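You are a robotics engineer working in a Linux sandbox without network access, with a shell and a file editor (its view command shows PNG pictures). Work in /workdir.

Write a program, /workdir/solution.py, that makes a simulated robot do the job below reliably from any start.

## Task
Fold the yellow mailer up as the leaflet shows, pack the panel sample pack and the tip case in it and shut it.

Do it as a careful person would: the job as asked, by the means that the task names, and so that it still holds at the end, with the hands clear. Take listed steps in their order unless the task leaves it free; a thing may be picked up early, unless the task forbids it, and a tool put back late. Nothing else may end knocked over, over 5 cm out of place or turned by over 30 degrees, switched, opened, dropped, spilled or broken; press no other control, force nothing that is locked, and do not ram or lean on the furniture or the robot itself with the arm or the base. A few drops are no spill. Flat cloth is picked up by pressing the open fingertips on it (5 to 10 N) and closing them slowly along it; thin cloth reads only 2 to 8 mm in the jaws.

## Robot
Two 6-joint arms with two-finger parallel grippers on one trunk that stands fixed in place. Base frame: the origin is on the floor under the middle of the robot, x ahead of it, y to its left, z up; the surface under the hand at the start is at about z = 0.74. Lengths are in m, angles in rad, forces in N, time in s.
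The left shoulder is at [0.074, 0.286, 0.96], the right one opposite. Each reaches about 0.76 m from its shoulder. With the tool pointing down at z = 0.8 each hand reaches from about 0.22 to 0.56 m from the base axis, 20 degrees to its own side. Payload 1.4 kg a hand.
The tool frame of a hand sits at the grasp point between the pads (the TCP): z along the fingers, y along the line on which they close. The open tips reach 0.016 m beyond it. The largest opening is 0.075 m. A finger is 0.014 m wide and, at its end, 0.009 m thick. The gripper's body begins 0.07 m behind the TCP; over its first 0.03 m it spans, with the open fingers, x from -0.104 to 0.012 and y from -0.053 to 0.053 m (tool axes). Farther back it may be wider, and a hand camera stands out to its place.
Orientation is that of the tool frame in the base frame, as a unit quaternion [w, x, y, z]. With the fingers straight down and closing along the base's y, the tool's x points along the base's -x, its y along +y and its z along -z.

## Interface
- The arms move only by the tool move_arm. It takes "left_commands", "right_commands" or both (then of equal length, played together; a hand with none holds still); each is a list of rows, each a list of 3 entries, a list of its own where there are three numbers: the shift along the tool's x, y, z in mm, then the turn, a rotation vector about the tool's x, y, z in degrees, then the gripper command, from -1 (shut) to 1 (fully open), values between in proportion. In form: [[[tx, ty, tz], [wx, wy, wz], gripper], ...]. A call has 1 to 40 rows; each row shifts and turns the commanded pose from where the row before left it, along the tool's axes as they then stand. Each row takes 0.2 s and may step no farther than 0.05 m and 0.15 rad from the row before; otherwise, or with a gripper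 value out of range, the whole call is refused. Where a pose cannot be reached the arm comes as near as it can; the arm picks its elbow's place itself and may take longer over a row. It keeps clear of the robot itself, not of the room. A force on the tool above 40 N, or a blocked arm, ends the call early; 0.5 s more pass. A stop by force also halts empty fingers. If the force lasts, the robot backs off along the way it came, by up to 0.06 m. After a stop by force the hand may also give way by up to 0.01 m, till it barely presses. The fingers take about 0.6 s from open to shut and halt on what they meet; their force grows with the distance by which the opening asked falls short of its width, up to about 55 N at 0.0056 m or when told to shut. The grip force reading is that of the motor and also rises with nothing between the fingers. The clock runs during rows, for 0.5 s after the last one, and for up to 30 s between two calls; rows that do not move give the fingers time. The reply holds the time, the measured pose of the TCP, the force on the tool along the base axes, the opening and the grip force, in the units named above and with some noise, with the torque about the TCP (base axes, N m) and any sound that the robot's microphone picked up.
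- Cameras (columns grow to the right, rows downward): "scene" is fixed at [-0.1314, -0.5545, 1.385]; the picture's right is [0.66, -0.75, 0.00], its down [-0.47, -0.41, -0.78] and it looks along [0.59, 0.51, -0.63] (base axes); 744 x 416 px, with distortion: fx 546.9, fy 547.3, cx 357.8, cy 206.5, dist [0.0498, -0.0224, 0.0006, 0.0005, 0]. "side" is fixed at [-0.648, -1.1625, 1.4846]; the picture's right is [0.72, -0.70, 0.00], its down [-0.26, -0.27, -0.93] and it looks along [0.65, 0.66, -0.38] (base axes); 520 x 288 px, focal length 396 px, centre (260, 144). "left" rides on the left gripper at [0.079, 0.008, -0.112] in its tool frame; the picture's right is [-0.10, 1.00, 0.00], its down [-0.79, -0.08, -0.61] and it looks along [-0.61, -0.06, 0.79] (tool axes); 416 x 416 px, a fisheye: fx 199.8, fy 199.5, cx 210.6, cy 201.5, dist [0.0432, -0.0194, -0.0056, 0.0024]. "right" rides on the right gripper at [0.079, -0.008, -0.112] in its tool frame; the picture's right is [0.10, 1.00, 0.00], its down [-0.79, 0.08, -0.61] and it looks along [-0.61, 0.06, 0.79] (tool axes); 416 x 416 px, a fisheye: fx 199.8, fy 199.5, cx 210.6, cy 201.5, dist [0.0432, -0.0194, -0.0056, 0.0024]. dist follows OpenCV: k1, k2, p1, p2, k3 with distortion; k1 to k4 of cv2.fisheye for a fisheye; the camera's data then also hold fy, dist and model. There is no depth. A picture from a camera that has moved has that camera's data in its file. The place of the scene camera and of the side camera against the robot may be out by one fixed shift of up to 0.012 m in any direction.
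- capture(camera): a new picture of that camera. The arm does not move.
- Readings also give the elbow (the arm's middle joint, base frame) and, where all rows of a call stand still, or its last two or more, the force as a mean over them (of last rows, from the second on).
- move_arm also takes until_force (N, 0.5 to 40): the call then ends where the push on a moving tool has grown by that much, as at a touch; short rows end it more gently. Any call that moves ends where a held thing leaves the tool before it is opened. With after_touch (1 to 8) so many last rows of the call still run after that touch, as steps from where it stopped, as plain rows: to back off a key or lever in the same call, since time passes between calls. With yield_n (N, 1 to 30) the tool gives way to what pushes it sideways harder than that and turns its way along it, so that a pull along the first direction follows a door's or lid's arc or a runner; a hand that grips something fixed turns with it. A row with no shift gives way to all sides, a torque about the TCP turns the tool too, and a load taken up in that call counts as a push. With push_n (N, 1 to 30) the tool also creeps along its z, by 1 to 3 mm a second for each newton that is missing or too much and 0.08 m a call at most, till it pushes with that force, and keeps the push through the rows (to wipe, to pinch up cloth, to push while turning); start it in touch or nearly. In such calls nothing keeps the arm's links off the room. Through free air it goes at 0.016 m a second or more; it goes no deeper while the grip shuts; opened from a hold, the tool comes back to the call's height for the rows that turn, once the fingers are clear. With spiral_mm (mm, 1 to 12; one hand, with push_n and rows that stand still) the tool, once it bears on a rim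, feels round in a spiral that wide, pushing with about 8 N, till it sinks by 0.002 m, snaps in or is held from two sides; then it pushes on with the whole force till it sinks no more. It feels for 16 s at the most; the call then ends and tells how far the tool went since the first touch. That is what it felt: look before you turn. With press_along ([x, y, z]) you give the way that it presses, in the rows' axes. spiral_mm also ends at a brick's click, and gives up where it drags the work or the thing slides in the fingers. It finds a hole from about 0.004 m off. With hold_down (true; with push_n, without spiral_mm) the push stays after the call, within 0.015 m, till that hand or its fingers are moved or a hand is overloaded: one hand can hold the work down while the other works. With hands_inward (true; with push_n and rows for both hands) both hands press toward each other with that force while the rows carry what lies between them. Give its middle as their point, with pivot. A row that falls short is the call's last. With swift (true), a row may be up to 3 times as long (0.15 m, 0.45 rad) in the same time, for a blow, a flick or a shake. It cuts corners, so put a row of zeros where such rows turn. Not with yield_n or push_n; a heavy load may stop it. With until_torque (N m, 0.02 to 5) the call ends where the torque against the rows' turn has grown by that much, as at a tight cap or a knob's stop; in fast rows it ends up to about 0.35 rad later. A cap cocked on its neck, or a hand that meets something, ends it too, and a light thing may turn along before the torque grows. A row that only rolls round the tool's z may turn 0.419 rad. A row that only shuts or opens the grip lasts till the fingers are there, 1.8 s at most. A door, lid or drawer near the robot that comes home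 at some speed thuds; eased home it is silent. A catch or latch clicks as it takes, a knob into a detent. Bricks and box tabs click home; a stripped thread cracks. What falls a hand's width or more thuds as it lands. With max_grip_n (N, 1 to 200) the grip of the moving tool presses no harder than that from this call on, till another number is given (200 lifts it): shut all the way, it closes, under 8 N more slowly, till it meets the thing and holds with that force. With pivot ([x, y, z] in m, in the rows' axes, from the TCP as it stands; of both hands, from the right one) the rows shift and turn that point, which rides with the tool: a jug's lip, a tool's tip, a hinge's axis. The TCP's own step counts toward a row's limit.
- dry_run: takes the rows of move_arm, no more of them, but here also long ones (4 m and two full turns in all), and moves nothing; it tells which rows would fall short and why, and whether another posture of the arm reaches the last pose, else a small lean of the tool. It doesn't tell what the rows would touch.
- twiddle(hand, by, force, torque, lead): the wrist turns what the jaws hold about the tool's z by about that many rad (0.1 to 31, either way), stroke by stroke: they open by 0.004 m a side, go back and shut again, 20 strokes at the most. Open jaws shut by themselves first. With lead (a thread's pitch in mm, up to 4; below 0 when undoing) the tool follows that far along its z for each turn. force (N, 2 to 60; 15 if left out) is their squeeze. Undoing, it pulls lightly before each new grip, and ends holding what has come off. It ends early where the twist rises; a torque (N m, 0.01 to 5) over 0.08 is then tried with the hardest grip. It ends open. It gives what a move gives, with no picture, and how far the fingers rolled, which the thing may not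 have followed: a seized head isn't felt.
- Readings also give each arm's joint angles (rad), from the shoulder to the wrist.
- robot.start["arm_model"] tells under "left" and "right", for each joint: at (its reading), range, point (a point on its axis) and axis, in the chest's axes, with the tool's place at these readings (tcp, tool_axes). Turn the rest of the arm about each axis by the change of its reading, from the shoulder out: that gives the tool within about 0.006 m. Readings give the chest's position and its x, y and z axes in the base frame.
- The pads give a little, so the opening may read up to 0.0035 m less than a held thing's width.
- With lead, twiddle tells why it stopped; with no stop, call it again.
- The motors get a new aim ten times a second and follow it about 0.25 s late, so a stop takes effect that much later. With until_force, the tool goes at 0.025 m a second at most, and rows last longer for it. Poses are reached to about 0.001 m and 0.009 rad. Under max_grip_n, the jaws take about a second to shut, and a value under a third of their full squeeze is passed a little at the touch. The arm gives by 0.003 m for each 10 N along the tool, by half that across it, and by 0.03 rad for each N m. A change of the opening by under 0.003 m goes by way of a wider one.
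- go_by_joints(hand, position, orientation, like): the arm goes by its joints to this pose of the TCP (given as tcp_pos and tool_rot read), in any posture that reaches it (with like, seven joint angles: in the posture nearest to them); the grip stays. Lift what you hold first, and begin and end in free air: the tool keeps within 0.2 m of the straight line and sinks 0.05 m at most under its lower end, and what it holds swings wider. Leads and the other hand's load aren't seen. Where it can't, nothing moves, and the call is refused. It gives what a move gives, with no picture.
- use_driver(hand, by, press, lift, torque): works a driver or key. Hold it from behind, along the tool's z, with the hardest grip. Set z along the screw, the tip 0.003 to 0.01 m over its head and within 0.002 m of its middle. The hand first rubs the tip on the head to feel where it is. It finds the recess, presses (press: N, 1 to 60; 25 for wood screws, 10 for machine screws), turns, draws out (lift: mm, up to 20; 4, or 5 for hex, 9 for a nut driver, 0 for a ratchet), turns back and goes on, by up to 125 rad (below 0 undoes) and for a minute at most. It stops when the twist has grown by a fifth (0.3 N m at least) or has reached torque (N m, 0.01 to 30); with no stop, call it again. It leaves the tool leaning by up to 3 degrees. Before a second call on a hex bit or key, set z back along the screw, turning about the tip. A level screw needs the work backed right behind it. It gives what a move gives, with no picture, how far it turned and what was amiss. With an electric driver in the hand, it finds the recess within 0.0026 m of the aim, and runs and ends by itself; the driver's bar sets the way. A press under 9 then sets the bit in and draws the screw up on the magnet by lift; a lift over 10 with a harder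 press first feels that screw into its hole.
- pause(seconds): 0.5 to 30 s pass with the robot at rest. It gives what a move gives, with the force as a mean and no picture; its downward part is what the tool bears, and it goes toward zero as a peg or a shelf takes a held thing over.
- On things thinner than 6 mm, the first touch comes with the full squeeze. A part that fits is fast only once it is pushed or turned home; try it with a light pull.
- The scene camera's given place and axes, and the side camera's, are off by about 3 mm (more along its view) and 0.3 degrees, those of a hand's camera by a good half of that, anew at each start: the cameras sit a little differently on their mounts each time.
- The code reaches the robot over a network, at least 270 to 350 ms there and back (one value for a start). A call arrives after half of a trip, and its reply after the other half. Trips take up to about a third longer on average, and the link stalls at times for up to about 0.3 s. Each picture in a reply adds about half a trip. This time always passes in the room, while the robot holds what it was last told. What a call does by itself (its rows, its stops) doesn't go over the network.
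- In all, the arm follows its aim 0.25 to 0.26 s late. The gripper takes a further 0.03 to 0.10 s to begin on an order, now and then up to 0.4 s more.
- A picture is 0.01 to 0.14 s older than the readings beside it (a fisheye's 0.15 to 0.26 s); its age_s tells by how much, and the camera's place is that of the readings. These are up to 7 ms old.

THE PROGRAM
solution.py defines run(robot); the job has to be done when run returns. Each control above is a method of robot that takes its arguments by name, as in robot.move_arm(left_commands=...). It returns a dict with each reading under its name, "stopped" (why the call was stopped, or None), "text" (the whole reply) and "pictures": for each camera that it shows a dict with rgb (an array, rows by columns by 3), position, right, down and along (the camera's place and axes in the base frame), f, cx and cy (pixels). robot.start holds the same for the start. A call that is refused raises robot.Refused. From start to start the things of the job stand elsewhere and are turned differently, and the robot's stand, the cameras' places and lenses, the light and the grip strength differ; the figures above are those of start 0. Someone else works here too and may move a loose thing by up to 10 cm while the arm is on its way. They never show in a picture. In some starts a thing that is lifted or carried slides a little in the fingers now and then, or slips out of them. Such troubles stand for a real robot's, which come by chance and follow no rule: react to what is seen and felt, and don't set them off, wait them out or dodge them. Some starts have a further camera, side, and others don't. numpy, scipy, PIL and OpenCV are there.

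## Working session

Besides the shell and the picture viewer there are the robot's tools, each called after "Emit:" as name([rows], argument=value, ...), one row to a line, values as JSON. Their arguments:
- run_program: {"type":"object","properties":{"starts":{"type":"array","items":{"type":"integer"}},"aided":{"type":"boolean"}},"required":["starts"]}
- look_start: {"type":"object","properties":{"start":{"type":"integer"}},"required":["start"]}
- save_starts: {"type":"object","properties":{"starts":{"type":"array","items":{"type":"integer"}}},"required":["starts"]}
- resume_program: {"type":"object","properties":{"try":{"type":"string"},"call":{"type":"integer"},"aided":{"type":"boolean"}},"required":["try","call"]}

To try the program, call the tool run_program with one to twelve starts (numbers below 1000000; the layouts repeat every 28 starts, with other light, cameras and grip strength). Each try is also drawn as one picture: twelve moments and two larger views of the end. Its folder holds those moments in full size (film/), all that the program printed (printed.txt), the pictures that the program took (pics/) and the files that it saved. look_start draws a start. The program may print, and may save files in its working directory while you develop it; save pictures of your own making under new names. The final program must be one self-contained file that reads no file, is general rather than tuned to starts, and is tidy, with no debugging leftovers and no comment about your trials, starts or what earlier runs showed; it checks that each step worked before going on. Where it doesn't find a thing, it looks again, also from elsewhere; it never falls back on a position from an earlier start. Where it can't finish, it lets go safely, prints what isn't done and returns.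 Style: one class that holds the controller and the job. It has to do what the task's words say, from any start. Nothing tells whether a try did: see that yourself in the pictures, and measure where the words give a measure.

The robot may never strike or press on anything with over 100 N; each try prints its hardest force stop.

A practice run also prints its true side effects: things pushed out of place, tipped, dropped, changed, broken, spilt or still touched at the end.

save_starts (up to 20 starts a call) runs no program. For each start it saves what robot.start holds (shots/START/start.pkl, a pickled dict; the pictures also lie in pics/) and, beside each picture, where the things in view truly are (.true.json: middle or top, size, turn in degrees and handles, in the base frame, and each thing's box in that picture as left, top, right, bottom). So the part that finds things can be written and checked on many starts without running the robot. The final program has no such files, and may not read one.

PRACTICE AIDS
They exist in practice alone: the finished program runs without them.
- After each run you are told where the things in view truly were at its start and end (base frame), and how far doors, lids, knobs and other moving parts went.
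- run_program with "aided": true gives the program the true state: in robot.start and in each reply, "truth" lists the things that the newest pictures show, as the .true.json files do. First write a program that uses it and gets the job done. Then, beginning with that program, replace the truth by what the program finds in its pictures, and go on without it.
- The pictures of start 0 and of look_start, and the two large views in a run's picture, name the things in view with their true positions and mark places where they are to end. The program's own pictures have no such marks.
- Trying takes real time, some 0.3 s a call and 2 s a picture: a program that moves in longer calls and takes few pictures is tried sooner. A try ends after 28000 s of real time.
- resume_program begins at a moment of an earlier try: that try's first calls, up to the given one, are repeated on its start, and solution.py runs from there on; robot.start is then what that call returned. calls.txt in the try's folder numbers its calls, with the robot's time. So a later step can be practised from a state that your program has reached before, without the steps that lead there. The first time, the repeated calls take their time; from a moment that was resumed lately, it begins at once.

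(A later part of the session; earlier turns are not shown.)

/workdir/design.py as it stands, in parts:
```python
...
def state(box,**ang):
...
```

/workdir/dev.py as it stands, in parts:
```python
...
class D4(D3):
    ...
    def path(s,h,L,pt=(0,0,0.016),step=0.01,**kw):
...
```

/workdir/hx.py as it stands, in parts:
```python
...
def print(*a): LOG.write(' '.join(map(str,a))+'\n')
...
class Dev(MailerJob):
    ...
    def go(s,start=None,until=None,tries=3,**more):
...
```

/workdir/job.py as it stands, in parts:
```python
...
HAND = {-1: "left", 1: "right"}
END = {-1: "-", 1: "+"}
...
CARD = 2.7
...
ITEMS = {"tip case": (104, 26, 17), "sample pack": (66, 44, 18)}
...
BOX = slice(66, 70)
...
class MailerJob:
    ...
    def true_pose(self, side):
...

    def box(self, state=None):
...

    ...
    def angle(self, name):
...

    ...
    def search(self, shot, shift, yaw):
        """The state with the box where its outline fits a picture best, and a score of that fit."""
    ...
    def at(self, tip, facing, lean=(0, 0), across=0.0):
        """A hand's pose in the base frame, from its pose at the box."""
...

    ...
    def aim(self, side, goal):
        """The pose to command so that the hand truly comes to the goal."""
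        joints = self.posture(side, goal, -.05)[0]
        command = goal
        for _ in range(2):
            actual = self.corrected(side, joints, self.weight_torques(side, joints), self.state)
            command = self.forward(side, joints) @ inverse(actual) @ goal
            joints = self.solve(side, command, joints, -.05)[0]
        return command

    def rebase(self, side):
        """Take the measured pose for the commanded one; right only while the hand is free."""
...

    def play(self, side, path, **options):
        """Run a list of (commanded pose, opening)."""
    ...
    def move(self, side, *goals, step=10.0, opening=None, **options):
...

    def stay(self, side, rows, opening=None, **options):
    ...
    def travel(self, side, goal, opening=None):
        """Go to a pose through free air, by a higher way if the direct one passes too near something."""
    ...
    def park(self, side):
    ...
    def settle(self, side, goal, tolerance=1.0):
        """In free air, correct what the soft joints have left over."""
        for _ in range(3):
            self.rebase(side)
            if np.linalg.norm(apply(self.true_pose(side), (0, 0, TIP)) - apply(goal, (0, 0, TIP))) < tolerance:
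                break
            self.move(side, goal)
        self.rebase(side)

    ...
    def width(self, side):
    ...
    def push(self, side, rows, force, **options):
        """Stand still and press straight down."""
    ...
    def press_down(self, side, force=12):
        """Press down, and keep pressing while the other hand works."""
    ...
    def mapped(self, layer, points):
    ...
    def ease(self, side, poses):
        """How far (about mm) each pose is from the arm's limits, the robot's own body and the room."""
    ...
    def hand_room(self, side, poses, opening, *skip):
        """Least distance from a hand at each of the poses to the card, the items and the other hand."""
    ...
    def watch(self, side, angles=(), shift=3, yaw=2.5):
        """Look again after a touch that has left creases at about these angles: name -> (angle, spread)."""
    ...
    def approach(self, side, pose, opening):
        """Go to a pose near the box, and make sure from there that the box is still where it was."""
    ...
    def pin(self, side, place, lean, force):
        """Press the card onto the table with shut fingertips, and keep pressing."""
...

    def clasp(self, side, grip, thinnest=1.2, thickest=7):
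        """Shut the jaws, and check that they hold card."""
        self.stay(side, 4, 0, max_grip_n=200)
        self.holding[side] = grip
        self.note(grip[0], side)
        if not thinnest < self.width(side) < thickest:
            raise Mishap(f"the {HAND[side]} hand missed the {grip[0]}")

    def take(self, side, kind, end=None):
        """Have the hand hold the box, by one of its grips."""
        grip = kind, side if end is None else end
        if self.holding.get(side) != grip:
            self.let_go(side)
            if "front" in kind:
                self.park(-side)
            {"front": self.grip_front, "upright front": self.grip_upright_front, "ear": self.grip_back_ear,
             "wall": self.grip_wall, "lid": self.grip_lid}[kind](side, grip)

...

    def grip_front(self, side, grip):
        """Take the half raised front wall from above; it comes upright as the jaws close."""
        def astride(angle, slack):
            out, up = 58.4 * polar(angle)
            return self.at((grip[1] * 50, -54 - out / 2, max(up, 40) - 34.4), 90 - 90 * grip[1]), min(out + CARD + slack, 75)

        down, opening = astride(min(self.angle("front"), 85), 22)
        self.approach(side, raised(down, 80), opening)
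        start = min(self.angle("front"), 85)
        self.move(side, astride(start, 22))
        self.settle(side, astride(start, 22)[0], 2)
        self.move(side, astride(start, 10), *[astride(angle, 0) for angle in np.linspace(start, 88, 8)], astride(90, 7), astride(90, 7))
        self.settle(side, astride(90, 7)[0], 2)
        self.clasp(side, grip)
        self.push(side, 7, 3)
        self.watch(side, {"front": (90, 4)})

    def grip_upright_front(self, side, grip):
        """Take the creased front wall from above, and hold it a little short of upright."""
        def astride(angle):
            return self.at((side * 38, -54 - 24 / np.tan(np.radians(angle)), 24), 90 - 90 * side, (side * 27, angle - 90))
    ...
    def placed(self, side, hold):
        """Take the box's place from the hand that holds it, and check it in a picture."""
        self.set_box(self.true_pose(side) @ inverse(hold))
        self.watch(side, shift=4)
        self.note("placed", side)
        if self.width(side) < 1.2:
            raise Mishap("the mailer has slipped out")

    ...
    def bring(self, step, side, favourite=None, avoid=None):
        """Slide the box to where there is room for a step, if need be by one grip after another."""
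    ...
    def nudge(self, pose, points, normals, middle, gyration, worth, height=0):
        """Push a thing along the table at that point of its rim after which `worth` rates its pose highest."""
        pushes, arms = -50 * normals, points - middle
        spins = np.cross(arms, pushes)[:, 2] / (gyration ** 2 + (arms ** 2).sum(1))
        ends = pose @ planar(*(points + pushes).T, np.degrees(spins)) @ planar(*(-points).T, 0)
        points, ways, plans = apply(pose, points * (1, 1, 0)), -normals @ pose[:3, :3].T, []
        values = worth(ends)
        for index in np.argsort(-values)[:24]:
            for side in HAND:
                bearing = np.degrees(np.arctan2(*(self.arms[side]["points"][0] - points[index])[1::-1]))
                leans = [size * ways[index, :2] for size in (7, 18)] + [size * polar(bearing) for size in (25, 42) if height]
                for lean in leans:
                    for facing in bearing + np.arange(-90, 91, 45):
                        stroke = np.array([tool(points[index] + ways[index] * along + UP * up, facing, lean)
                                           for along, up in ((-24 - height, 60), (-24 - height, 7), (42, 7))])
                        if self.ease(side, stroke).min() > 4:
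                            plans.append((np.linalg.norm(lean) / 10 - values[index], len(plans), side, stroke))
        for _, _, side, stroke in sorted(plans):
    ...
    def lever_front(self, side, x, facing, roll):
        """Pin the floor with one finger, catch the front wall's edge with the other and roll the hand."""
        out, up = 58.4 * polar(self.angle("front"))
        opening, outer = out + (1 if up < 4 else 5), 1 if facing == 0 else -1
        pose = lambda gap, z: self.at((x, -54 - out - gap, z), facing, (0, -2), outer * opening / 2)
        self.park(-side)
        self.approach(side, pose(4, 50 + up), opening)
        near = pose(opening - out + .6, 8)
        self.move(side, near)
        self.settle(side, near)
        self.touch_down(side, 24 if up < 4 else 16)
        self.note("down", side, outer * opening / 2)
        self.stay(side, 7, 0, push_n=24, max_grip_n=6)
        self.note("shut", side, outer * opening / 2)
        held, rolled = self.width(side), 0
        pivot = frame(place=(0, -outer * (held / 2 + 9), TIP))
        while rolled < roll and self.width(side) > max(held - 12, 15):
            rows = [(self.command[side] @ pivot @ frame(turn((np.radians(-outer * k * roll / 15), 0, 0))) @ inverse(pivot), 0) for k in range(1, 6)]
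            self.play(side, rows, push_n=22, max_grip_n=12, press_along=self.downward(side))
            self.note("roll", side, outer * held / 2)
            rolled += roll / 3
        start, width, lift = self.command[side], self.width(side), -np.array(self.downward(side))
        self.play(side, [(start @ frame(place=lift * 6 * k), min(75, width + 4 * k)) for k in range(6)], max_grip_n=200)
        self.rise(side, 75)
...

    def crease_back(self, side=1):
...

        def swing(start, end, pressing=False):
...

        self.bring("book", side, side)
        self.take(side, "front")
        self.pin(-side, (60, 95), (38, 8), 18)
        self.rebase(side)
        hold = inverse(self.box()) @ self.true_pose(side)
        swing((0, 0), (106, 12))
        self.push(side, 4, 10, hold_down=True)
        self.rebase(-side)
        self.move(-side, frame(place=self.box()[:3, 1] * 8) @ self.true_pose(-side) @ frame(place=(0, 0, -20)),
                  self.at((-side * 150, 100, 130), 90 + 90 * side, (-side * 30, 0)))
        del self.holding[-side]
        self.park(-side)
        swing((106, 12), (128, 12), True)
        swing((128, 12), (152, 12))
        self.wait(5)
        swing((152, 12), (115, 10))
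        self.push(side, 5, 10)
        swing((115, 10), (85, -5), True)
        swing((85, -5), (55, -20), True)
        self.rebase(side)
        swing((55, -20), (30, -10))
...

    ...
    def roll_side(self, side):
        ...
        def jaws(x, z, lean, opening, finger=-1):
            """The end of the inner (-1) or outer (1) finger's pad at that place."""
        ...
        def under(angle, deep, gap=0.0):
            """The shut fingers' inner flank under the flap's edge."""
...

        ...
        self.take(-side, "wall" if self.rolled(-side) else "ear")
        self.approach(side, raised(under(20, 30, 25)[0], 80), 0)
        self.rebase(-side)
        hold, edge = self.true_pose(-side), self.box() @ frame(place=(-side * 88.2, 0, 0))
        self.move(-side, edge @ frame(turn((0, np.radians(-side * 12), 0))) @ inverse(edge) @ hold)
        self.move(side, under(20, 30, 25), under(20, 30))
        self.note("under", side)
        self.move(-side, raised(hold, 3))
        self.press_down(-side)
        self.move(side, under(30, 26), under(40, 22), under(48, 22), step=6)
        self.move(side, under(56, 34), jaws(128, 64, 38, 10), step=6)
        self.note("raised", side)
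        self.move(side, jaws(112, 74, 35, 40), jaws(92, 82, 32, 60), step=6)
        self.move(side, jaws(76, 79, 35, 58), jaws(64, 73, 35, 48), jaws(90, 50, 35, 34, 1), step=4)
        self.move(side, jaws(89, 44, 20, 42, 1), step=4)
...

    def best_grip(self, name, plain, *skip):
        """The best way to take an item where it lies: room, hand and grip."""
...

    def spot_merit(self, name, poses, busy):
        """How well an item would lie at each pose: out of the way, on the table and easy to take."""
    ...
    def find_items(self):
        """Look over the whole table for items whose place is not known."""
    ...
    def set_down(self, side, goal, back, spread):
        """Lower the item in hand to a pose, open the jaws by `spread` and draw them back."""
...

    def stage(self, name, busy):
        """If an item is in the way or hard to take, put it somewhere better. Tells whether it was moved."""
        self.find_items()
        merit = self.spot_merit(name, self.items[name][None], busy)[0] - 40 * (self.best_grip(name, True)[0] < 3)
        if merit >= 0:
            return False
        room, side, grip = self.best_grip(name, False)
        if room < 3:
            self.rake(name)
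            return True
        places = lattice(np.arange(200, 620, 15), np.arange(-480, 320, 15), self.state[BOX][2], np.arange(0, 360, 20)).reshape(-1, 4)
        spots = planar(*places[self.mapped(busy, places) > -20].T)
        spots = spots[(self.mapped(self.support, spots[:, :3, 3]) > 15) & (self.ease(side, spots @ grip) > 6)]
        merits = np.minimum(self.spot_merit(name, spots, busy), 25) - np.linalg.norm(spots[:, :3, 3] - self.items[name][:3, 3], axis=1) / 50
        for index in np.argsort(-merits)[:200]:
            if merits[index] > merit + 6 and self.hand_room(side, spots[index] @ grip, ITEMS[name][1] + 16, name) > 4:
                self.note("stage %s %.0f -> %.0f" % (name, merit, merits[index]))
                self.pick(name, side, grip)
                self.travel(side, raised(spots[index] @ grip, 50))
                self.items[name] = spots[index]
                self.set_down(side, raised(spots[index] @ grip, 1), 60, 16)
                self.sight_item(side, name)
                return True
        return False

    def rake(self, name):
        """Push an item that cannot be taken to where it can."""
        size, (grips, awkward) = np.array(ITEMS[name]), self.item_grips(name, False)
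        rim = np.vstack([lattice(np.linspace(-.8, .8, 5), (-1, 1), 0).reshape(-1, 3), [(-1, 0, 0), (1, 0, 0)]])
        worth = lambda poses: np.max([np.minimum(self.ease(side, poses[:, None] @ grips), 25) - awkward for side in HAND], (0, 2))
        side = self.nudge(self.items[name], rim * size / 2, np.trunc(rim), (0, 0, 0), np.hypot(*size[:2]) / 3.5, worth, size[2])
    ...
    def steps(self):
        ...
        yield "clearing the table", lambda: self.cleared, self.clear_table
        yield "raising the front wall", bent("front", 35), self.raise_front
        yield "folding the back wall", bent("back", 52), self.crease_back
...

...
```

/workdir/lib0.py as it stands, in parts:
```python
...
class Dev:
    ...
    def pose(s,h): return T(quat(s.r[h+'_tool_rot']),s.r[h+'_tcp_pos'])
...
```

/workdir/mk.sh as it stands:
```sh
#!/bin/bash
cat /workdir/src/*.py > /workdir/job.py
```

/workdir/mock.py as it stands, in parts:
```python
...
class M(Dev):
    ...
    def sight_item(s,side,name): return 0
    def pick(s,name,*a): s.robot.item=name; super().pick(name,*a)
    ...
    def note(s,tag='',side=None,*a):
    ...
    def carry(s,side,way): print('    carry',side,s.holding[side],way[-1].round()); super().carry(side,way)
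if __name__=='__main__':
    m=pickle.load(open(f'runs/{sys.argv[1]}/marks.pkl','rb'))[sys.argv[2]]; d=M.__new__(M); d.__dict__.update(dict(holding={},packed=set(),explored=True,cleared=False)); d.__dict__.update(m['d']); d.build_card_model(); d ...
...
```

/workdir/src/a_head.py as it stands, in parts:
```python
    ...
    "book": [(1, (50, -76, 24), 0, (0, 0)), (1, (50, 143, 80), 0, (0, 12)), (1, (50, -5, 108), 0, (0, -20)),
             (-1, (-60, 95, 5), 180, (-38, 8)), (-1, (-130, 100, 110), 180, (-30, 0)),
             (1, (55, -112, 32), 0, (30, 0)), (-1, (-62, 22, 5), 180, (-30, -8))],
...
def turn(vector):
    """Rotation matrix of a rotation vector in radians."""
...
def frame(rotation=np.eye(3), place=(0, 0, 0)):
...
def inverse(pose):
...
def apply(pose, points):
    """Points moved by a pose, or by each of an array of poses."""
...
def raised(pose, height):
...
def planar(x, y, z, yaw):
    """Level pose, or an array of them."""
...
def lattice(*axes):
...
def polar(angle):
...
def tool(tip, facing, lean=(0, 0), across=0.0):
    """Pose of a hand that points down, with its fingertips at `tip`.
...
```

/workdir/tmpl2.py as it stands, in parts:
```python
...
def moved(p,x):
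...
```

```bash
cd /workdir && cat > ed.py <<'EOF'
"ed.sub(old,new) over src/*; ed.fn(name,text) replaces a method"
import glob,re,os
def sub(old,new):
    hits=[p for p in glob.glob('/workdir/src/*.py') if old in open(p).read()]
    assert len(hits)==1 and open(hits[0]).read().count(old)==1,('sub',len(hits),old[:80])
    s=open(hits[0]).read(); open(hits[0],'w').write(s.replace(old,new))
def fn(name,text):
    for p in glob.glob('/workdir/src/*.py'):
        s=open(p).read(); m=re.search(r'(    @staticmethod\n)?    def %s\(.*?(?=\n\n    (def |@|# ---)|\n\n\ndef |\n?\Z)'%name,s,re.S)
        if m: open(p,'w').write(s[:m.start()]+text.strip('\n')+s[m.end():]); return
    raise KeyError(name)
def show(*names):
    s=''.join(open(p).read() for p in sorted(glob.glob('/workdir/src/*.py')))
    for name in names: print(re.search(r'    def %s\(.*?(?=\n\n    (def |@|# ---)|\n\n\ndef |\n?\Z)'%name,s,re.S)[0])
import atexit; atexit.register(lambda:os.system('/workdir/mk.sh'))
if __name__=='__main__':
    import sys; show(*sys.argv[1:])
EOF
python3 - <<'EOF'
from ed import *
fn('perch','''
    def perch(self, side):
        """Where a hand waits: drawn in, and as far to its own side as the walls allow."""
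        bearings = -side * np.arange(15, -51, -5) if self.walls else np.array([-28 + 13 * side])
        poses = planar(*self.arms[side]["points"][0, :2], 0, bearings) @ tool((235, 0, 985), 180, (-12, 0))
        return poses[np.argmax(np.minimum(self.ease(side, poses), 22))]
''')
fn('grip_front','''
    def grip_front(self, side, grip):
        """Take the half raised front wall from above; it comes upright as the jaws close and rise with its edge."""
        def astride(angle, slack):
            out, up = 58.4 * polar(angle)
            height = 4.5 + max(.85 * (up - 58.4 * polar(start)[1]), up - 41)
            return self.at((grip[1] * 50, -54 - out / 2, height), 90 - 90 * grip[1]), min(out + CARD + slack, 75)

        start = min(self.angle("front"), 85)
        self.approach(side, raised(astride(start, 22)[0], 80), astride(start, 22)[1])
        start = min(self.angle("front"), 85)
        self.move(side, astride(start, 22))
        self.settle(side, astride(start, 22)[0], 2)
        self.move(side, astride(start, 10), *[astride(angle, 0) for angle in np.linspace(start, 88, 8)], astride(90, 7), astride(90, 7))
        seated = self.at((grip[1] * 50, -54, 19), 90 - 90 * grip[1])
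        self.move(side, seated, step=5)
        self.settle(side, seated, 2)
        self.clasp(side, grip)
        self.watch(side, {"front": (90, 4)})
''')
sub('def clasp(self, side, grip, thinnest=1.2, thickest=7)','def clasp(self, side, grip, thinnest=.9, thickest=7)')
sub('if self.width(side) < 1.2:','if self.width(side) < .9:')
sub('self.play(side, rows, push_n=22, max_grip_n=12,','self.play(side, rows, push_n=18, max_grip_n=12,')
sub('self.stay(side, 7, 0, push_n=24, max_grip_n=6)','self.stay(side, 7, 0, push_n=24 if up < 4 else 18, max_grip_n=6)')
sub('bent("front", 35)','bent("front", 27)')
sub('''        self.pin(-side, (60, 95), (38, 8), 18)
''','''        self.pin(-side, (60, 100), (38, 14), 18)
''')
sub('(-1, (-60, 95, 5), 180, (-38, 8))','(-1, (-60, 100, 5), 180, (-38, 14))')
sub('''        swing((0, 0), (106, 12))
        self.push(side, 4, 10, hold_down=True)
        self.rebase(-side)
        self.move(-side, frame(place=self.box()[:3, 1] * 8) @ self.true_pose(-side) @ frame(place=(0, 0, -20)),
                  self.at((-side * 150, 100, 130), 90 + 90 * side, (-side * 30, 0)))
        del self.holding[-side]
        self.park(-side)
        swing((106, 12), (128, 12), True)
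        swing((128, 12), (152, 12))
''','''        swing((0, 0), (106, 12))
        led = 106
        while reached() < 96 and led < 125:
            swing((led, 12), (led + 6, 12))
            led += 6
        self.push(side, 4, 9, hold_down=True)
        self.rebase(-side)
        self.move(-side, self.true_pose(-side) @ frame(place=(0, 0, -30)), self.at((-side * 150, 125, 130), 90 + 90 * side, (-side * 30, 5)))
        del self.holding[-side]
        self.park(-side)
        self.note("left", side)
        swing((led, 12), (130, 12), True)
        swing((130, 12), (152, 12))
''')
sub('''        self.bring("book", side, side)
''','''        def reached():
            _, y, z = apply(inverse(self.box()) @ self.true_pose(side) @ inverse(hold), (0, -54, 0))
            return np.degrees(np.arctan2(z, 54 - y))

        self.bring("book", side, side)
''')
sub('''        self.approach(side, raised(under(20, 30, 25)[0], 80), 0)
        self.rebase(-side)
        hold, edge = self.true_pose(-side), self.box() @ frame(place=(-side * 88.2, 0, 0))
        self.move(-side, edge @ frame(turn((0, np.radians(-side * 12), 0))) @ inverse(edge) @ hold)
        self.move(side, under(20, 30, 25), under(20, 30))
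        self.note("under", side)
        self.move(-side, raised(hold, 3))
        self.press_down(-side)
        self.move(side, under(30, 26), under(40, 22), under(48, 22), step=6)
        self.move(side, under(56, 34), jaws(128, 64, 38, 10), step=6)
        self.note("raised", side)
        self.move(side, jaws(112, 74, 35, 40), jaws(92, 82, 32, 60), step=6)
''','''        start = max(self.angle("outer" + END[side]), 20)
        if start > 55 or self.angle("top" + END[side]) + self.angle("inner" + END[side]) > 40:
            self.approach(side, raised(jaws(150, 86, 38, 44)[0], 30), 44)
            self.press_down(-side)
            self.move(side, jaws(150, 86, 38, 44))
        else:
            self.approach(side, raised(under(start, 30, 25)[0], 80), 0)
            self.rebase(-side)
            hold, edge = self.true_pose(-side), self.box() @ frame(place=(-side * 88.2, 0, 0))
            self.move(-side, edge @ frame(turn((0, np.radians(-side * 12 * (self.angle("outer" + END[side]) < 18)), 0))) @ inverse(edge) @ hold)
            self.move(side, under(start, 30, 25), under(start, 30))
            self.note("under", side)
            self.move(-side, raised(hold, 3))
            self.press_down(-side)
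            self.move(side, *[under(*goal) for goal in ((30, 27), (40, 24), (48, 22), (57, 20)) if goal[0] > start], jaws(139, 85, 40, 0), step=6)
            self.note("raised", side)
        self.move(side, jaws(121, 86, 40, 20 + self.opening[side] / 2), jaws(104, 84, 36, 48), jaws(92, 82, 32, 60), step=6)
        self.note("upright", side, side * self.width(side) / 2)
''')
fn('stage','''
    def stage(self, name, busy):
        """If an item is in the way or hard to take, put it somewhere better. Tells whether it was moved."""
        self.find_items()
        merit, plans = self.spot_merit(name, self.items[name][None], busy)[0] - 30 * (self.best_grip(name, True)[0] < 3), []
        if merit >= 0:
            return False
        if self.best_grip(name, False)[0] < 3:
            self.rake(name)
            return True
        places = lattice(np.arange(200, 620, 15), np.arange(-480, 320, 15), self.state[BOX][2], np.arange(0, 360, 20)).reshape(-1, 4)
        spots = planar(*places[(self.mapped(busy, places) > -40) & (self.mapped(self.support, places) > 15)].T)
        merits = np.minimum(self.spot_merit(name, spots, busy), 25) - np.linalg.norm(spots[:, :3, 3] - self.items[name][:3, 3], axis=1) / 50
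        for side in HAND:
            room, _, grip = self.best_grip(name, False, hands=[side])
            order = [index for index in np.argsort(-merits)[:3000] if merits[index] > merit + 12 and room >= 3]
            for index in np.array(order, int)[self.ease(side, spots[order] @ grip) > 6][:200]:
                if self.hand_room(side, spots[index] @ grip, ITEMS[name][1] + 16, name) > 4:
                    plans.append((merits[index] + min(room, 10), side, grip, spots[index]))
                    break
        if plans:
            self.note("stage %s %.0f -> %.0f %s" % (name, merit, max(plans)[0], max(plans)[3][:2, 3]))
            _, side, grip, spot = max(plans)
            self.pick(name, side, grip)
            self.travel(side, raised(spot @ grip, 50))
            self.items[name] = spot
            self.set_down(side, raised(spot @ grip, 1), 60, 16)
            self.sight_item(side, name)
        return bool(plans)
''')
sub('def best_grip(self, name, plain, *skip):','def best_grip(self, name, plain, *skip, hands=HAND):')
sub('''        for side in HAND:
            room = np.minimum.reduce([self.ease(side, poses), self.ease''','''        for side in hands:
            room = np.minimum.reduce([self.ease(side, poses), self.ease''')
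sub('''        for _ in range(3):
            if not any([self.stage''','''        for _ in range(2):
            if not any([self.stage''')
EOF
cat > solution.py <<'EOF'
import sys; sys.path.insert(0,'/workdir')
from hx import *
def run(robot):
  d=Dev(robot,'079_start24','rrw'); d.oracle=1; d.go('rrw',tries=2)
EOF
```

```text
(no output)
```

Emit:
resume_program(try="079_start24", call=437, aided=true)

```text
start 24: the program ran to its end; ended at 931 s after 22 calls; force stops 3, the hardest at 65 N; side effects: none; picture: runs/080_start24/film.png
truly, at the start (base frame, m): yellow mailer middle [0.398, -0.156, 0.741], turned -148.0 degrees; panel sample pack middle [0.55, 0.115, 0.749], turned 170.0 degrees; yellow mailer inside top [0.4, -0.159, 0.743], turned -148.0 degrees; tip case middle [0.737, -0.101, 0.748], turned 7.0 degrees; yellow mailer right back ear middle [0.35, -0.283, 0.741], turned to 0.0 degrees (shut 90.0, open 0.0); yellow mailer right outer wall middle [0.299, -0.219, 0.741], turned to -0.0 degrees (shut 90.0, open 0.0); yellow mailer right wall top middle [0.271, -0.236, 0.741], turned to 0.0 degrees (shut 90.0, open 0.0); yellow mailer right inner wall middle [0.243, -0.253, 0.741], turned to 0.0 degrees (shut 90.0, open 0.0); yellow mailer right lid wing middle [0.404, -0.349, 0.741], turned to 0.0 degrees (shut 90.0, open 0.0); yellow mailer back wall middle [0.443, -0.226, 0.741], turned to -0.0 degrees (shut 90.0, open 0.0); yellow mailer left front ear middle [0.446, -0.028, 0.741], turned to -0.0 degrees (shut 90.0, open 0.0); yellow mailer lid middle [0.487, -0.295, 0.741], turned to -0.0 degrees (shut 90.0, open 0.0); yellow mailer right front ear middle [0.263, -0.144, 0.741], turned to -0.0 degrees (shut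 90.0, open 0.0); yellow mailer front wall middle [0.354, -0.085, 0.741], turned to 0.0 degrees (shut 90.0, open 0.0); brake nut middle [0.223, -0.407, 0.747], turned -135.0 degrees; driver card middle [0.297, -0.46, 0.76], turned -130.0 degrees
truly, at the end (base frame, m): yellow mailer middle [0.382, -0.16, 0.742], turned -144.0 degrees; panel sample pack middle [0.601, 0.07, 0.749], turned 141.0 degrees; yellow mailer inside top [0.384, -0.163, 0.743], turned -144.0 degrees; tip case middle [0.474, -0.476, 0.748], turned -38.0 degrees; brake nut middle [0.223, -0.407, 0.747], turned -135.0 degrees; driver card middle [0.297, -0.46, 0.76], turned -130.0 degrees; yellow mailer right back ear middle [0.343, -0.291, 0.742], turned to 0.1 degrees (shut 90.0, open 0.0); yellow mailer right inner wall middle [0.234, -0.269, 0.742], turned to -0.0 degrees (shut 90.0, open 0.0); yellow mailer right lid wing middle [0.401, -0.352, 0.742], turned to 0.2 degrees (shut 90.0, open 0.0); yellow mailer right wall top middle [0.26, -0.25, 0.742], turned to 0.0 degrees (shut 90.0, open 0.0); yellow mailer right outer wall middle [0.287, -0.23, 0.742], turned to 0.0 degrees (shut 90.0, open 0.0); wire spool middle [0.23, -0.513, 0.757], turned -135.0 degrees; pressure washer middle [0.152, -0.449, 0.744], turned -135.0 degrees; yellow mailer back wall middle [0.431, -0.228, 0.742], turned to 0.0 degrees (shut 90.0, open 0.0); yellow mailer lid middle [0.48, -0.293, 0.742], turned to -0.0 degrees (shut 90.0, open 0.0); yellow mailer right front ear middle [0.245, -0.159, 0.743], turned to 0.0 degrees (shut 90.0, open 0.0)
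truly, parts that move: yellow mailer right back ear turns from 90 (shut) to 0 (open) degrees: 0 at the start, 0 to 0 on the way, 0 at the end; yellow mailer right outer wall turns from 90 (shut) to 0 (open) degrees: -0 at the start, -0 to -0 on the way, 0 at the end; yellow mailer right wall top turns from 90 (shut) to 0 (open) degrees: 0 at the start, 0 to 0 on the way, -0 at the end; yellow mailer right inner wall turns from 90 (shut) to 0 (open) degrees: 0 at the start, 0 to 0 on the way, 0 at the end; yellow mailer right lid wing turns from 90 (shut) to 0 (open) degrees: 0 at the start, 0 to 0 on the way, 0 at the end; yellow mailer back wall turns from 90 (shut) to 0 (open) degrees: -0 at the start, -0 to -0 on the way, -0 at the end; yellow mailer left front ear turns from 90 (shut) to 0 (open) degrees: -0 at the start, -0 to -0 on the way, 0 at the end; yellow mailer lid turns from 90 (shut) to 0 (open) degrees: -0 at the start, -0 to -0 on the way, -0 at the end
While rolling the right wall: the right arm fell short.
While rolling the right wall: the left hand missed the front.
Not done: rolling the right wall, rolling the left wall, packing the tip case, packing the
 rrw:2
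```

```bash
cd /workdir && cat > lg.sh <<'EOF'
#!/bin/bash
# lg.sh RUNDIR [from [to]] : a run's log
f=$(ls -d /workdir/runs/${1}* | tail -1)/log.txt
sed -n "/== ${2:-[a-z]}/,/== ${3:-zzz} /p" $f | grep -v "^!! While\|^!! Not" | sed 's/ dB-\?0,-\?0,-\?0//; s/ (the readings.*//; s/stopped in row/row/; s/the force on the tool passed its limit at/force/; s/; the commanded pose.*//; s/ (1 is at the shoulder)//' | cut -c1-${W:-125}
EOF
chmod +x lg.sh; ./lg.sh 080
```

```text
== rrw call 437 t 912
room roll 18 [414. -56. 742. -96.] #437 dB104,-27,-48 be+=0 B=0 fe-=-0 fe+=0 F=3 be-=0
  SHORT#438 right row 3 (row 3: joint 4 at its end; short by 0.019 m and 0.122 rad)
== rrw2 call 444 t 887
front w0.1 g39 #454 -50,-53,19 ln0,0 F0,-5,0 
== end call 459 t 931
```

```bash
cd /workdir; cat > solution.py <<'EOF'
import sys; sys.path.insert(0,'/workdir')
from hx import *
def run(robot):
  d=Dev(robot); d.oracle=1; d.go()
EOF
export MALLOC_TRIM_THRESHOLD_=1000000000 MALLOC_MMAP_THRESHOLD_=1000000000 OPENBLAS_NUM_THREADS=1; python3 mock.py 079_start0 ct 2>&1 | cut -c1-150 | head -40
```

```text
fm ct     stage sample pack -84 -> 24 [ 335. -450.] cpu17
    stage tip case -110 -> 15 [ 245. -450.] cpu18
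rfw rfw2 fbw     carry 1 ('front', 1) [ 313. -123.  743.  -72.]
    room book -2 [ 313. -123.  743.  288.] cpu35
ffw     room front 14 [ 313. -123.  743.  288.] cpu36
flbe     carry 1 ('upright front', 1) [ 328. -123.  743.  -92.]
    room ears 24 [ 328. -123.  743.  268.] cpu37
flfe frbe     carry -1 ('upright front', -1) [358.  17. 743. -92.]
    room ears 19 [358.  17. 743. 268.] cpu41
frfe rrw     carry -1 ('upright front', -1) [388.  17. 743. -92.]
    room roll 34 [388.  17. 743. 268.] cpu44
rlw     carry 1 ('wall', 1) [448. -63. 743. -72.]
    room roll 22 [448. -63. 743. 288.] cpu46
ptc     room pack 25 [448. -63. 743. 288.] cpu47
    packed [ 4. 28.] cpu47
psp     room pack 25 [448. -63. 743. 288.] cpu47
    packed [  4. -13.] cpu48
frw     carry -1 ('wall', -1) [418. -23. 743. -92.]
    room wing 33 [418. -23. 743. 268.] cpu49
ftf     carry -1 ('wall', -1) [418. -43. 743. -62.]
    room tuck 29 [418. -43. 743. 298.] cpu51
flw     room wing 28 [418. -43. 743. 298.] cpu51
sl     carry 1 ('wall', 1) [388. -63. 743. -82.]
    room shut 23 [388. -63. 743. 278.] cpu53
!! The mailer is folded, packed and shut.
The mailer is folded, packed and shut.
end  fm:0 ct:1 rfw:2 fbw:1 ffw:1 flbe:1 flfe:1 frbe:1 frfe:1 rrw:1 rlw:1 ptc:1 psp:1 frw:1 ftf:1 flw:1 sl:1
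```

Emit:
run_program(starts=[24,0,19], aided=true)

```text
start 24: the program ran to its end; ended at 1130 s after 524 calls; force stops 4, the hardest at 46 N; side effects: none; picture: runs/081_start24/film.png
truly, at the start (base frame, m): yellow mailer middle [0.398, -0.156, 0.741], turned -148.0 degrees; panel sample pack middle [0.55, 0.115, 0.749], turned 170.0 degrees; yellow mailer inside top [0.4, -0.159, 0.743], turned -148.0 degrees; tip case middle [0.737, -0.101, 0.748], turned 7.0 degrees; yellow mailer right back ear middle [0.35, -0.283, 0.741], turned to 0.0 degrees (shut 90.0, open 0.0); yellow mailer right outer wall middle [0.299, -0.219, 0.741], turned to -0.0 degrees (shut 90.0, open 0.0); yellow mailer right wall top middle [0.271, -0.236, 0.741], turned to 0.0 degrees (shut 90.0, open 0.0); yellow mailer right inner wall middle [0.243, -0.253, 0.741], turned to 0.0 degrees (shut 90.0, open 0.0); yellow mailer right lid wing middle [0.404, -0.349, 0.741], turned to 0.0 degrees (shut 90.0, open 0.0); yellow mailer back wall middle [0.443, -0.226, 0.741], turned to -0.0 degrees (shut 90.0, open 0.0); yellow mailer left front ear middle [0.446, -0.028, 0.741], turned to -0.0 degrees (shut 90.0, open 0.0); yellow mailer lid middle [0.487, -0.295, 0.741], turned to -0.0 degrees (shut 90.0, open 0.0); yellow mailer right front ear middle [0.263, -0.144, 0.741], turned to -0.0 degrees (shut 90.0, open 0.0); yellow mailer front wall middle [0.354, -0.085, 0.741], turned to 0.0 degrees (shut 90.0, open 0.0); brake nut middle [0.223, -0.407, 0.747], turned -135.0 degrees; driver card middle [0.297, -0.46, 0.76], turned -130.0 degrees
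truly, at the end (base frame, m): yellow mailer middle [0.488, -0.01, 0.741], turned -92.0 degrees; panel sample pack middle [0.6, 0.073, 0.749], turned 146.0 degrees; yellow mailer inside top [0.492, -0.011, 0.743], turned -92.0 degrees; tip case middle [0.477, -0.478, 0.748], turned -37.0 degrees; brake nut middle [0.223, -0.407, 0.747], turned -135.0 degrees; driver card middle [0.297, -0.46, 0.76], turned -130.0 degrees; wire spool middle [0.23, -0.513, 0.757], turned -135.0 degrees; pressure washer middle [0.152, -0.449, 0.744], turned -135.0 degrees; yellow mailer left inner wall middle [0.494, 0.173, 0.742], turned to 0.1 degrees (shut 90.0, open 0.0); yellow mailer left front ear middle [0.46, 0.075, 0.77], turned to 90.0 degrees (shut 90.0, open 0.0); yellow mailer left wall top middle [0.493, 0.14, 0.742], turned to 0.1 degrees (shut 90.0, open 0.0); yellow mailer right inner wall middle [0.485, -0.122, 0.809], turned to 26.2 degrees (shut 90.0, open 0.0); yellow mailer right wall top middle [0.484, -0.142, 0.784], turned to 62.6 degrees (shut 90.0, open 0.0); yellow mailer left lid wing middle [0.562, 0.086, 0.852], turned to 0.7 degrees (shut 90.0, open 0.0); yellow mailer left outer wall middle [0.492, 0.108, 0.742], turned to 0.5 degrees (shut 90.0, open 0.0); yellow mailer right front ear middle [0.454, -0.093, 0.77], turned to 93.7 degrees (shut 90.0, open 0.0)
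truly, parts that move: yellow mailer right back ear turns from 90 (shut) to 0 (open) degrees: 0 at the start, 0 to 0 on the way, 0 at the end; yellow mailer right outer wall turns from 90 (shut) to 0 (open) degrees: -0 at the start, -0 to -0 on the way, -0 at the end; yellow mailer right wall top turns from 90 (shut) to 0 (open) degrees: 0 at the start, 0 to 0 on the way, 0 at the end; yellow mailer right inner wall turns from 90 (shut) to 0 (open) degrees: 0 at the start, 0 to 0 on the way, 0 at the end; yellow mailer right lid wing turns from 90 (shut) to 0 (open) degrees: 0 at the start, 0 to 0 on the way, 0 at the end; yellow mailer back wall turns from 90 (shut) to 0 (open) degrees: -0 at the start, -0 to -0 on the way, -0 at the end; yellow mailer left front ear turns from 90 (shut) to 0 (open) degrees: -0 at the start, -0 to -0 on the way, 0 at the end; yellow mailer lid turns from 90 (shut) to 0 (open) degrees: -0 at the start, -0 to -0 on the way, -0 at the end
While clearing the table: the sample pack has moved.
While folding the back wall: stopped in row 1 (right hand): the force on the tool passed i
While folding the back wall: stopped in row 1 (right hand): the force on the tool passed i
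While rolling the right wall: stopped in row 12 (right hand): the force on the tool passed
While rolling the right wall: stopped in row 6 (right hand): the force on the tool passed 
Not done: rolling the right wall, rolling the left wall, packing the tip case, packing the
 fm:1 ct:2 rfw:3 fbw:3 ffw:1 flbe:1 flfe:1 frbe:1 frfe:1 rrw:3

start 0: the program ran to its end; ended at 1030 s after 475 calls; force stops 3, the hardest at 55 N; side effects: none; picture: runs/081_start0/film.png
truly, at the start (base frame, m): yellow mailer middle [0.332, -0.103, 0.741], turned 138.0 degrees; panel sample pack middle [0.489, 0.055, 0.749], turned 30.0 degrees; yellow mailer inside top [0.329, -0.106, 0.743], turned 138.0 degrees; tip case middle [0.597, -0.129, 0.748], turned 121.0 degrees; yellow mailer left back ear middle [0.358, -0.236, 0.741], turned to 0.0 degrees (shut 90.0, open 0.0); yellow mailer back wall middle [0.276, -0.165, 0.741], turned to -0.0 degrees (shut 90.0, open 0.0); yellow mailer left lid wing middle [0.294, -0.292, 0.741], turned to 0.0 degrees (shut 90.0, open 0.0); yellow mailer right front ear middle [0.307, 0.031, 0.741], turned to -0.0 degrees (shut 90.0, open 0.0); yellow mailer left outer wall middle [0.42, -0.182, 0.741], turned to -0.0 degrees (shut 90.0, open 0.0); yellow mailer right wall top middle [0.22, -0.002, 0.741], turned to -0.0 degrees (shut 90.0, open 0.0); yellow mailer right inner wall middle [0.196, 0.02, 0.741], turned to -0.0 degrees (shut 90.0, open 0.0); yellow mailer lid middle [0.221, -0.226, 0.741], turned to -0.0 degrees (shut 90.0, open 0.0); yellow mailer right outer wall middle [0.245, -0.024, 0.741], turned to -0.0 degrees (shut 90.0, open 0.0); yellow mailer left wall top middle [0.444, -0.204, 0.741], turned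 to 0.0 degrees (shut 90.0, open 0.0); yellow mailer left inner wall middle [0.468, -0.225, 0.741], turned to 0.0 degrees (shut 90.0, open 0.0); yellow mailer left front ear middle [0.468, -0.115, 0.741], turned to -0.0 degrees (shut 90.0, open 0.0)
truly, at the end (base frame, m): yellow mailer middle [0.424, 0.027, 0.742], turned -88.0 degrees; panel sample pack middle [0.338, -0.448, 0.749], turned -21.0 degrees; yellow mailer inside top [0.428, 0.027, 0.743], turned -88.0 degrees; tip case middle [0.249, -0.443, 0.748], turned -100.0 degrees; driver card middle [0.191, -0.424, 0.76], turned -130.0 degrees; yellow mailer left lid wing middle [0.492, 0.128, 0.852], turned to 0.8 degrees (shut 90.0, open 0.0); yellow mailer left front ear middle [0.388, 0.112, 0.772], turned to 87.3 degrees (shut 90.0, open 0.0); yellow mailer left inner wall middle [0.418, 0.21, 0.743], turned to 0.8 degrees (shut 90.0, open 0.0); yellow mailer left wall top middle [0.419, 0.178, 0.742], turned to 1.0 degrees (shut 90.0, open 0.0); yellow mailer left outer wall middle [0.421, 0.145, 0.741], turned to 0.2 degrees (shut 90.0, open 0.0); yellow mailer left back ear middle [0.457, 0.115, 0.773], turned to 85.6 degrees (shut 90.0, open 0.0); yellow mailer tuck flap middle [0.508, 0.031, 0.929], turned to 0.2 degrees (shut 90.0, open 0.0); wire spool middle [0.124, -0.477, 0.757], turned -135.0 degrees; yellow mailer front wall middle [0.367, 0.025, 0.771], turned to 83.6 degrees (shut 90.0, open 0.0); yellow mailer lid middle [0.496, 0.03, 0.852], turned to 0.4 degrees (shut 90.0, open 0.0); yellow mailer right inner wall middle [0.431, -0.156, 0.742], turned to 0.2 degrees (shut 90.0, open 0.0)
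truly, parts that move: yellow mailer left back ear turns from 90 (shut) to 0 (open) degrees: 0 at the start, 0 to 0 on the way, 0 at the end; yellow mailer back wall turns from 90 (shut) to 0 (open) degrees: -0 at the start, -0 to -0 on the way, -0 at the end; yellow mailer left lid wing turns from 90 (shut) to 0 (open) degrees: 0 at the start, 0 to 0 on the way, 0 at the end; yellow mailer right front ear turns from 90 (shut) to 0 (open) degrees: -0 at the start, -0 to -0 on the way, 0 at the end; yellow mailer left outer wall turns from 90 (shut) to 0 (open) degrees: -0 at the start, -0 to -0 on the way, 0 at the end; yellow mailer right wall top turns from 90 (shut) to 0 (open) degrees: -0 at the start, -0 to -0 on the way, -0 at the end; yellow mailer right inner wall turns from 90 (shut) to 0 (open) degrees: -0 at the start, -0 to -0 on the way, -0 at the end; yellow mailer lid turns from 90 (shut) to 0 (open) degrees: -0 at the start, -0 to -0 on the way, -0 at the end
While clearing the table: the sample pack has moved.
While rolling the right wall: stopped in row 10 (right hand): the force on the tool passed
While rolling the right wall: stopped in row 10 (right hand): the force on the tool passed
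While rolling the right wall: stopped in row 10 (right hand): the force on the tool passed
Not done: rolling the right wall, rolling the left wall, packing the tip case, packing the
 fm:1 ct:2 rfw:3 fbw:1 ffw:2 flbe:1 flfe:1 frbe:1 frfe:1 rrw:3

start 19: the program ran to its end; ended at 956 s after 416 calls; force stops 4, the hardest at 45 N; side effects: none; picture: runs/081_start19/film.png
truly, at the start (base frame, m): yellow mailer middle [0.417, -0.006, 0.741], turned -122.0 degrees; panel sample pack middle [0.506, 0.271, 0.749], turned -19.0 degrees; yellow mailer inside top [0.421, -0.008, 0.743], turned -122.0 degrees; tip case middle [0.562, 0.352, 0.748], turned 23.0 degrees; yellow mailer right front ear middle [0.29, -0.054, 0.741], turned to -0.0 degrees (shut 90.0, open 0.0); yellow mailer right outer wall middle [0.354, -0.106, 0.741], turned to -0.0 degrees (shut 90.0, open 0.0); yellow mailer right wall top middle [0.337, -0.134, 0.741], turned to 0.0 degrees (shut 90.0, open 0.0); yellow mailer front wall middle [0.347, 0.038, 0.741], turned to 0.0 degrees (shut 90.0, open 0.0); yellow mailer right inner wall middle [0.319, -0.161, 0.741], turned to 0.0 degrees (shut 90.0, open 0.0); yellow mailer left front ear middle [0.406, 0.13, 0.741], turned to -0.0 degrees (shut 90.0, open 0.0); yellow mailer right back ear middle [0.429, -0.142, 0.741], turned to 0.0 degrees (shut 90.0, open 0.0); yellow mailer back wall middle [0.488, -0.051, 0.741], turned to -0.0 degrees (shut 90.0, open 0.0); yellow mailer left wall top middle [0.498, 0.121, 0.741], turned to 0.0 degrees (shut 90.0, open 0.0); yellow mailer left inner wall middle [0.515, 0.149, 0.741], turned to 0.0 degrees (shut 90.0, open 0.0); yellow mailer left outer wall middle [0.48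, 0.094, 0.741], turned to -0.0 degrees (shut 90.0, open 0.0); brake nut middle [0.395, -0.28, 0.747], turned -90.0 degrees
truly, at the end (base frame, m): yellow mailer middle [0.388, 0.093, 0.742], turned -94.0 degrees; panel sample pack middle [0.506, 0.271, 0.749], turned -19.0 degrees; yellow mailer inside top [0.392, 0.093, 0.743], turned -94.0 degrees; tip case middle [0.599, 0.237, 0.748], turned 45.0 degrees; feed gear middle [0.28, -0.38, 0.744], turned -90.0 degrees; yellow mailer left lid wing middle [0.467, 0.187, 0.852], turned to 0.7 degrees (shut 90.0, open 0.0); brake disc middle [0.295, -0.315, 0.744], turned -90.0 degrees; feed gear middle [0.28, -0.44, 0.744], turned -90.0 degrees; yellow mailer left front ear middle [0.361, 0.18, 0.772], turned to 90.2 degrees (shut 90.0, open 0.0); pressure washer middle [0.375, -0.36, 0.744], turned -90.0 degrees; yellow mailer left inner wall middle [0.401, 0.276, 0.742], turned to 0.6 degrees (shut 90.0, open 0.0); brake nut middle [0.395, -0.28, 0.747], turned -90.0 degrees; yellow mailer left wall top middle [0.399, 0.243, 0.742], turned to 0.8 degrees (shut 90.0, open 0.0); yellow mailer tuck flap middle [0.473, 0.088, 0.929], turned to 0.2 degrees (shut 90.0, open 0.0); feed roller middle [0.28, -0.5, 0.745], turned -90.0 degrees; yellow mailer left back ear middle [0.429, 0.176, 0.773], turned to 88.7 degrees (shut 90.0, open 0.0)
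truly, parts that move: yellow mailer right front ear turns from 90 (shut) to 0 (open) degrees: -0 at the start, -0 to -0 on the way, 0 at the end; yellow mailer right outer wall turns from 90 (shut) to 0 (open) degrees: -0 at the start, -0 to -0 on the way, 0 at the end; yellow mailer right wall top turns from 90 (shut) to 0 (open) degrees: 0 at the start, 0 to 0 on the way, 0 at the end; yellow mailer front wall turns from 90 (shut) to 0 (open) degrees: 0 at the start, 0 to 43.4 on the way, 43.4 at the end; yellow mailer right inner wall turns from 90 (shut) to 0 (open) degrees: 0 at the start, 0 to 0 on the way, 0 at the end; yellow mailer left front ear turns from 90 (shut) to 0 (open) degrees: -0 at the start, -0 to -0 on the way, -0 at the end; yellow mailer right back ear turns from 90 (shut) to 0 (open) degrees: 0 at the start, 0 to 0 on the way, 0 at the end; yellow mailer back wall turns from 90 (shut) to 0 (open) degrees: -0 at the start, -0 to -0 on the way, -0 at the end
While folding the back wall: stopped in row 1 (right hand): the force on the tool passed i
While rolling the right wall: stopped in row 2 (left hand): the force on the tool passed i
While rolling the right wall: stopped in row 2 (left hand): the force on the tool passed i
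While rolling the right wall: stopped in row 10 (right hand): the force on the tool passed
Not done: rolling the right wall, rolling the left wall, packing the tip case, packing the
 fm:1 ct:1 rfw:2 fbw:2 ffw:1 flbe:1 flfe:1 frbe:1 frfe:1 rrw:3
```

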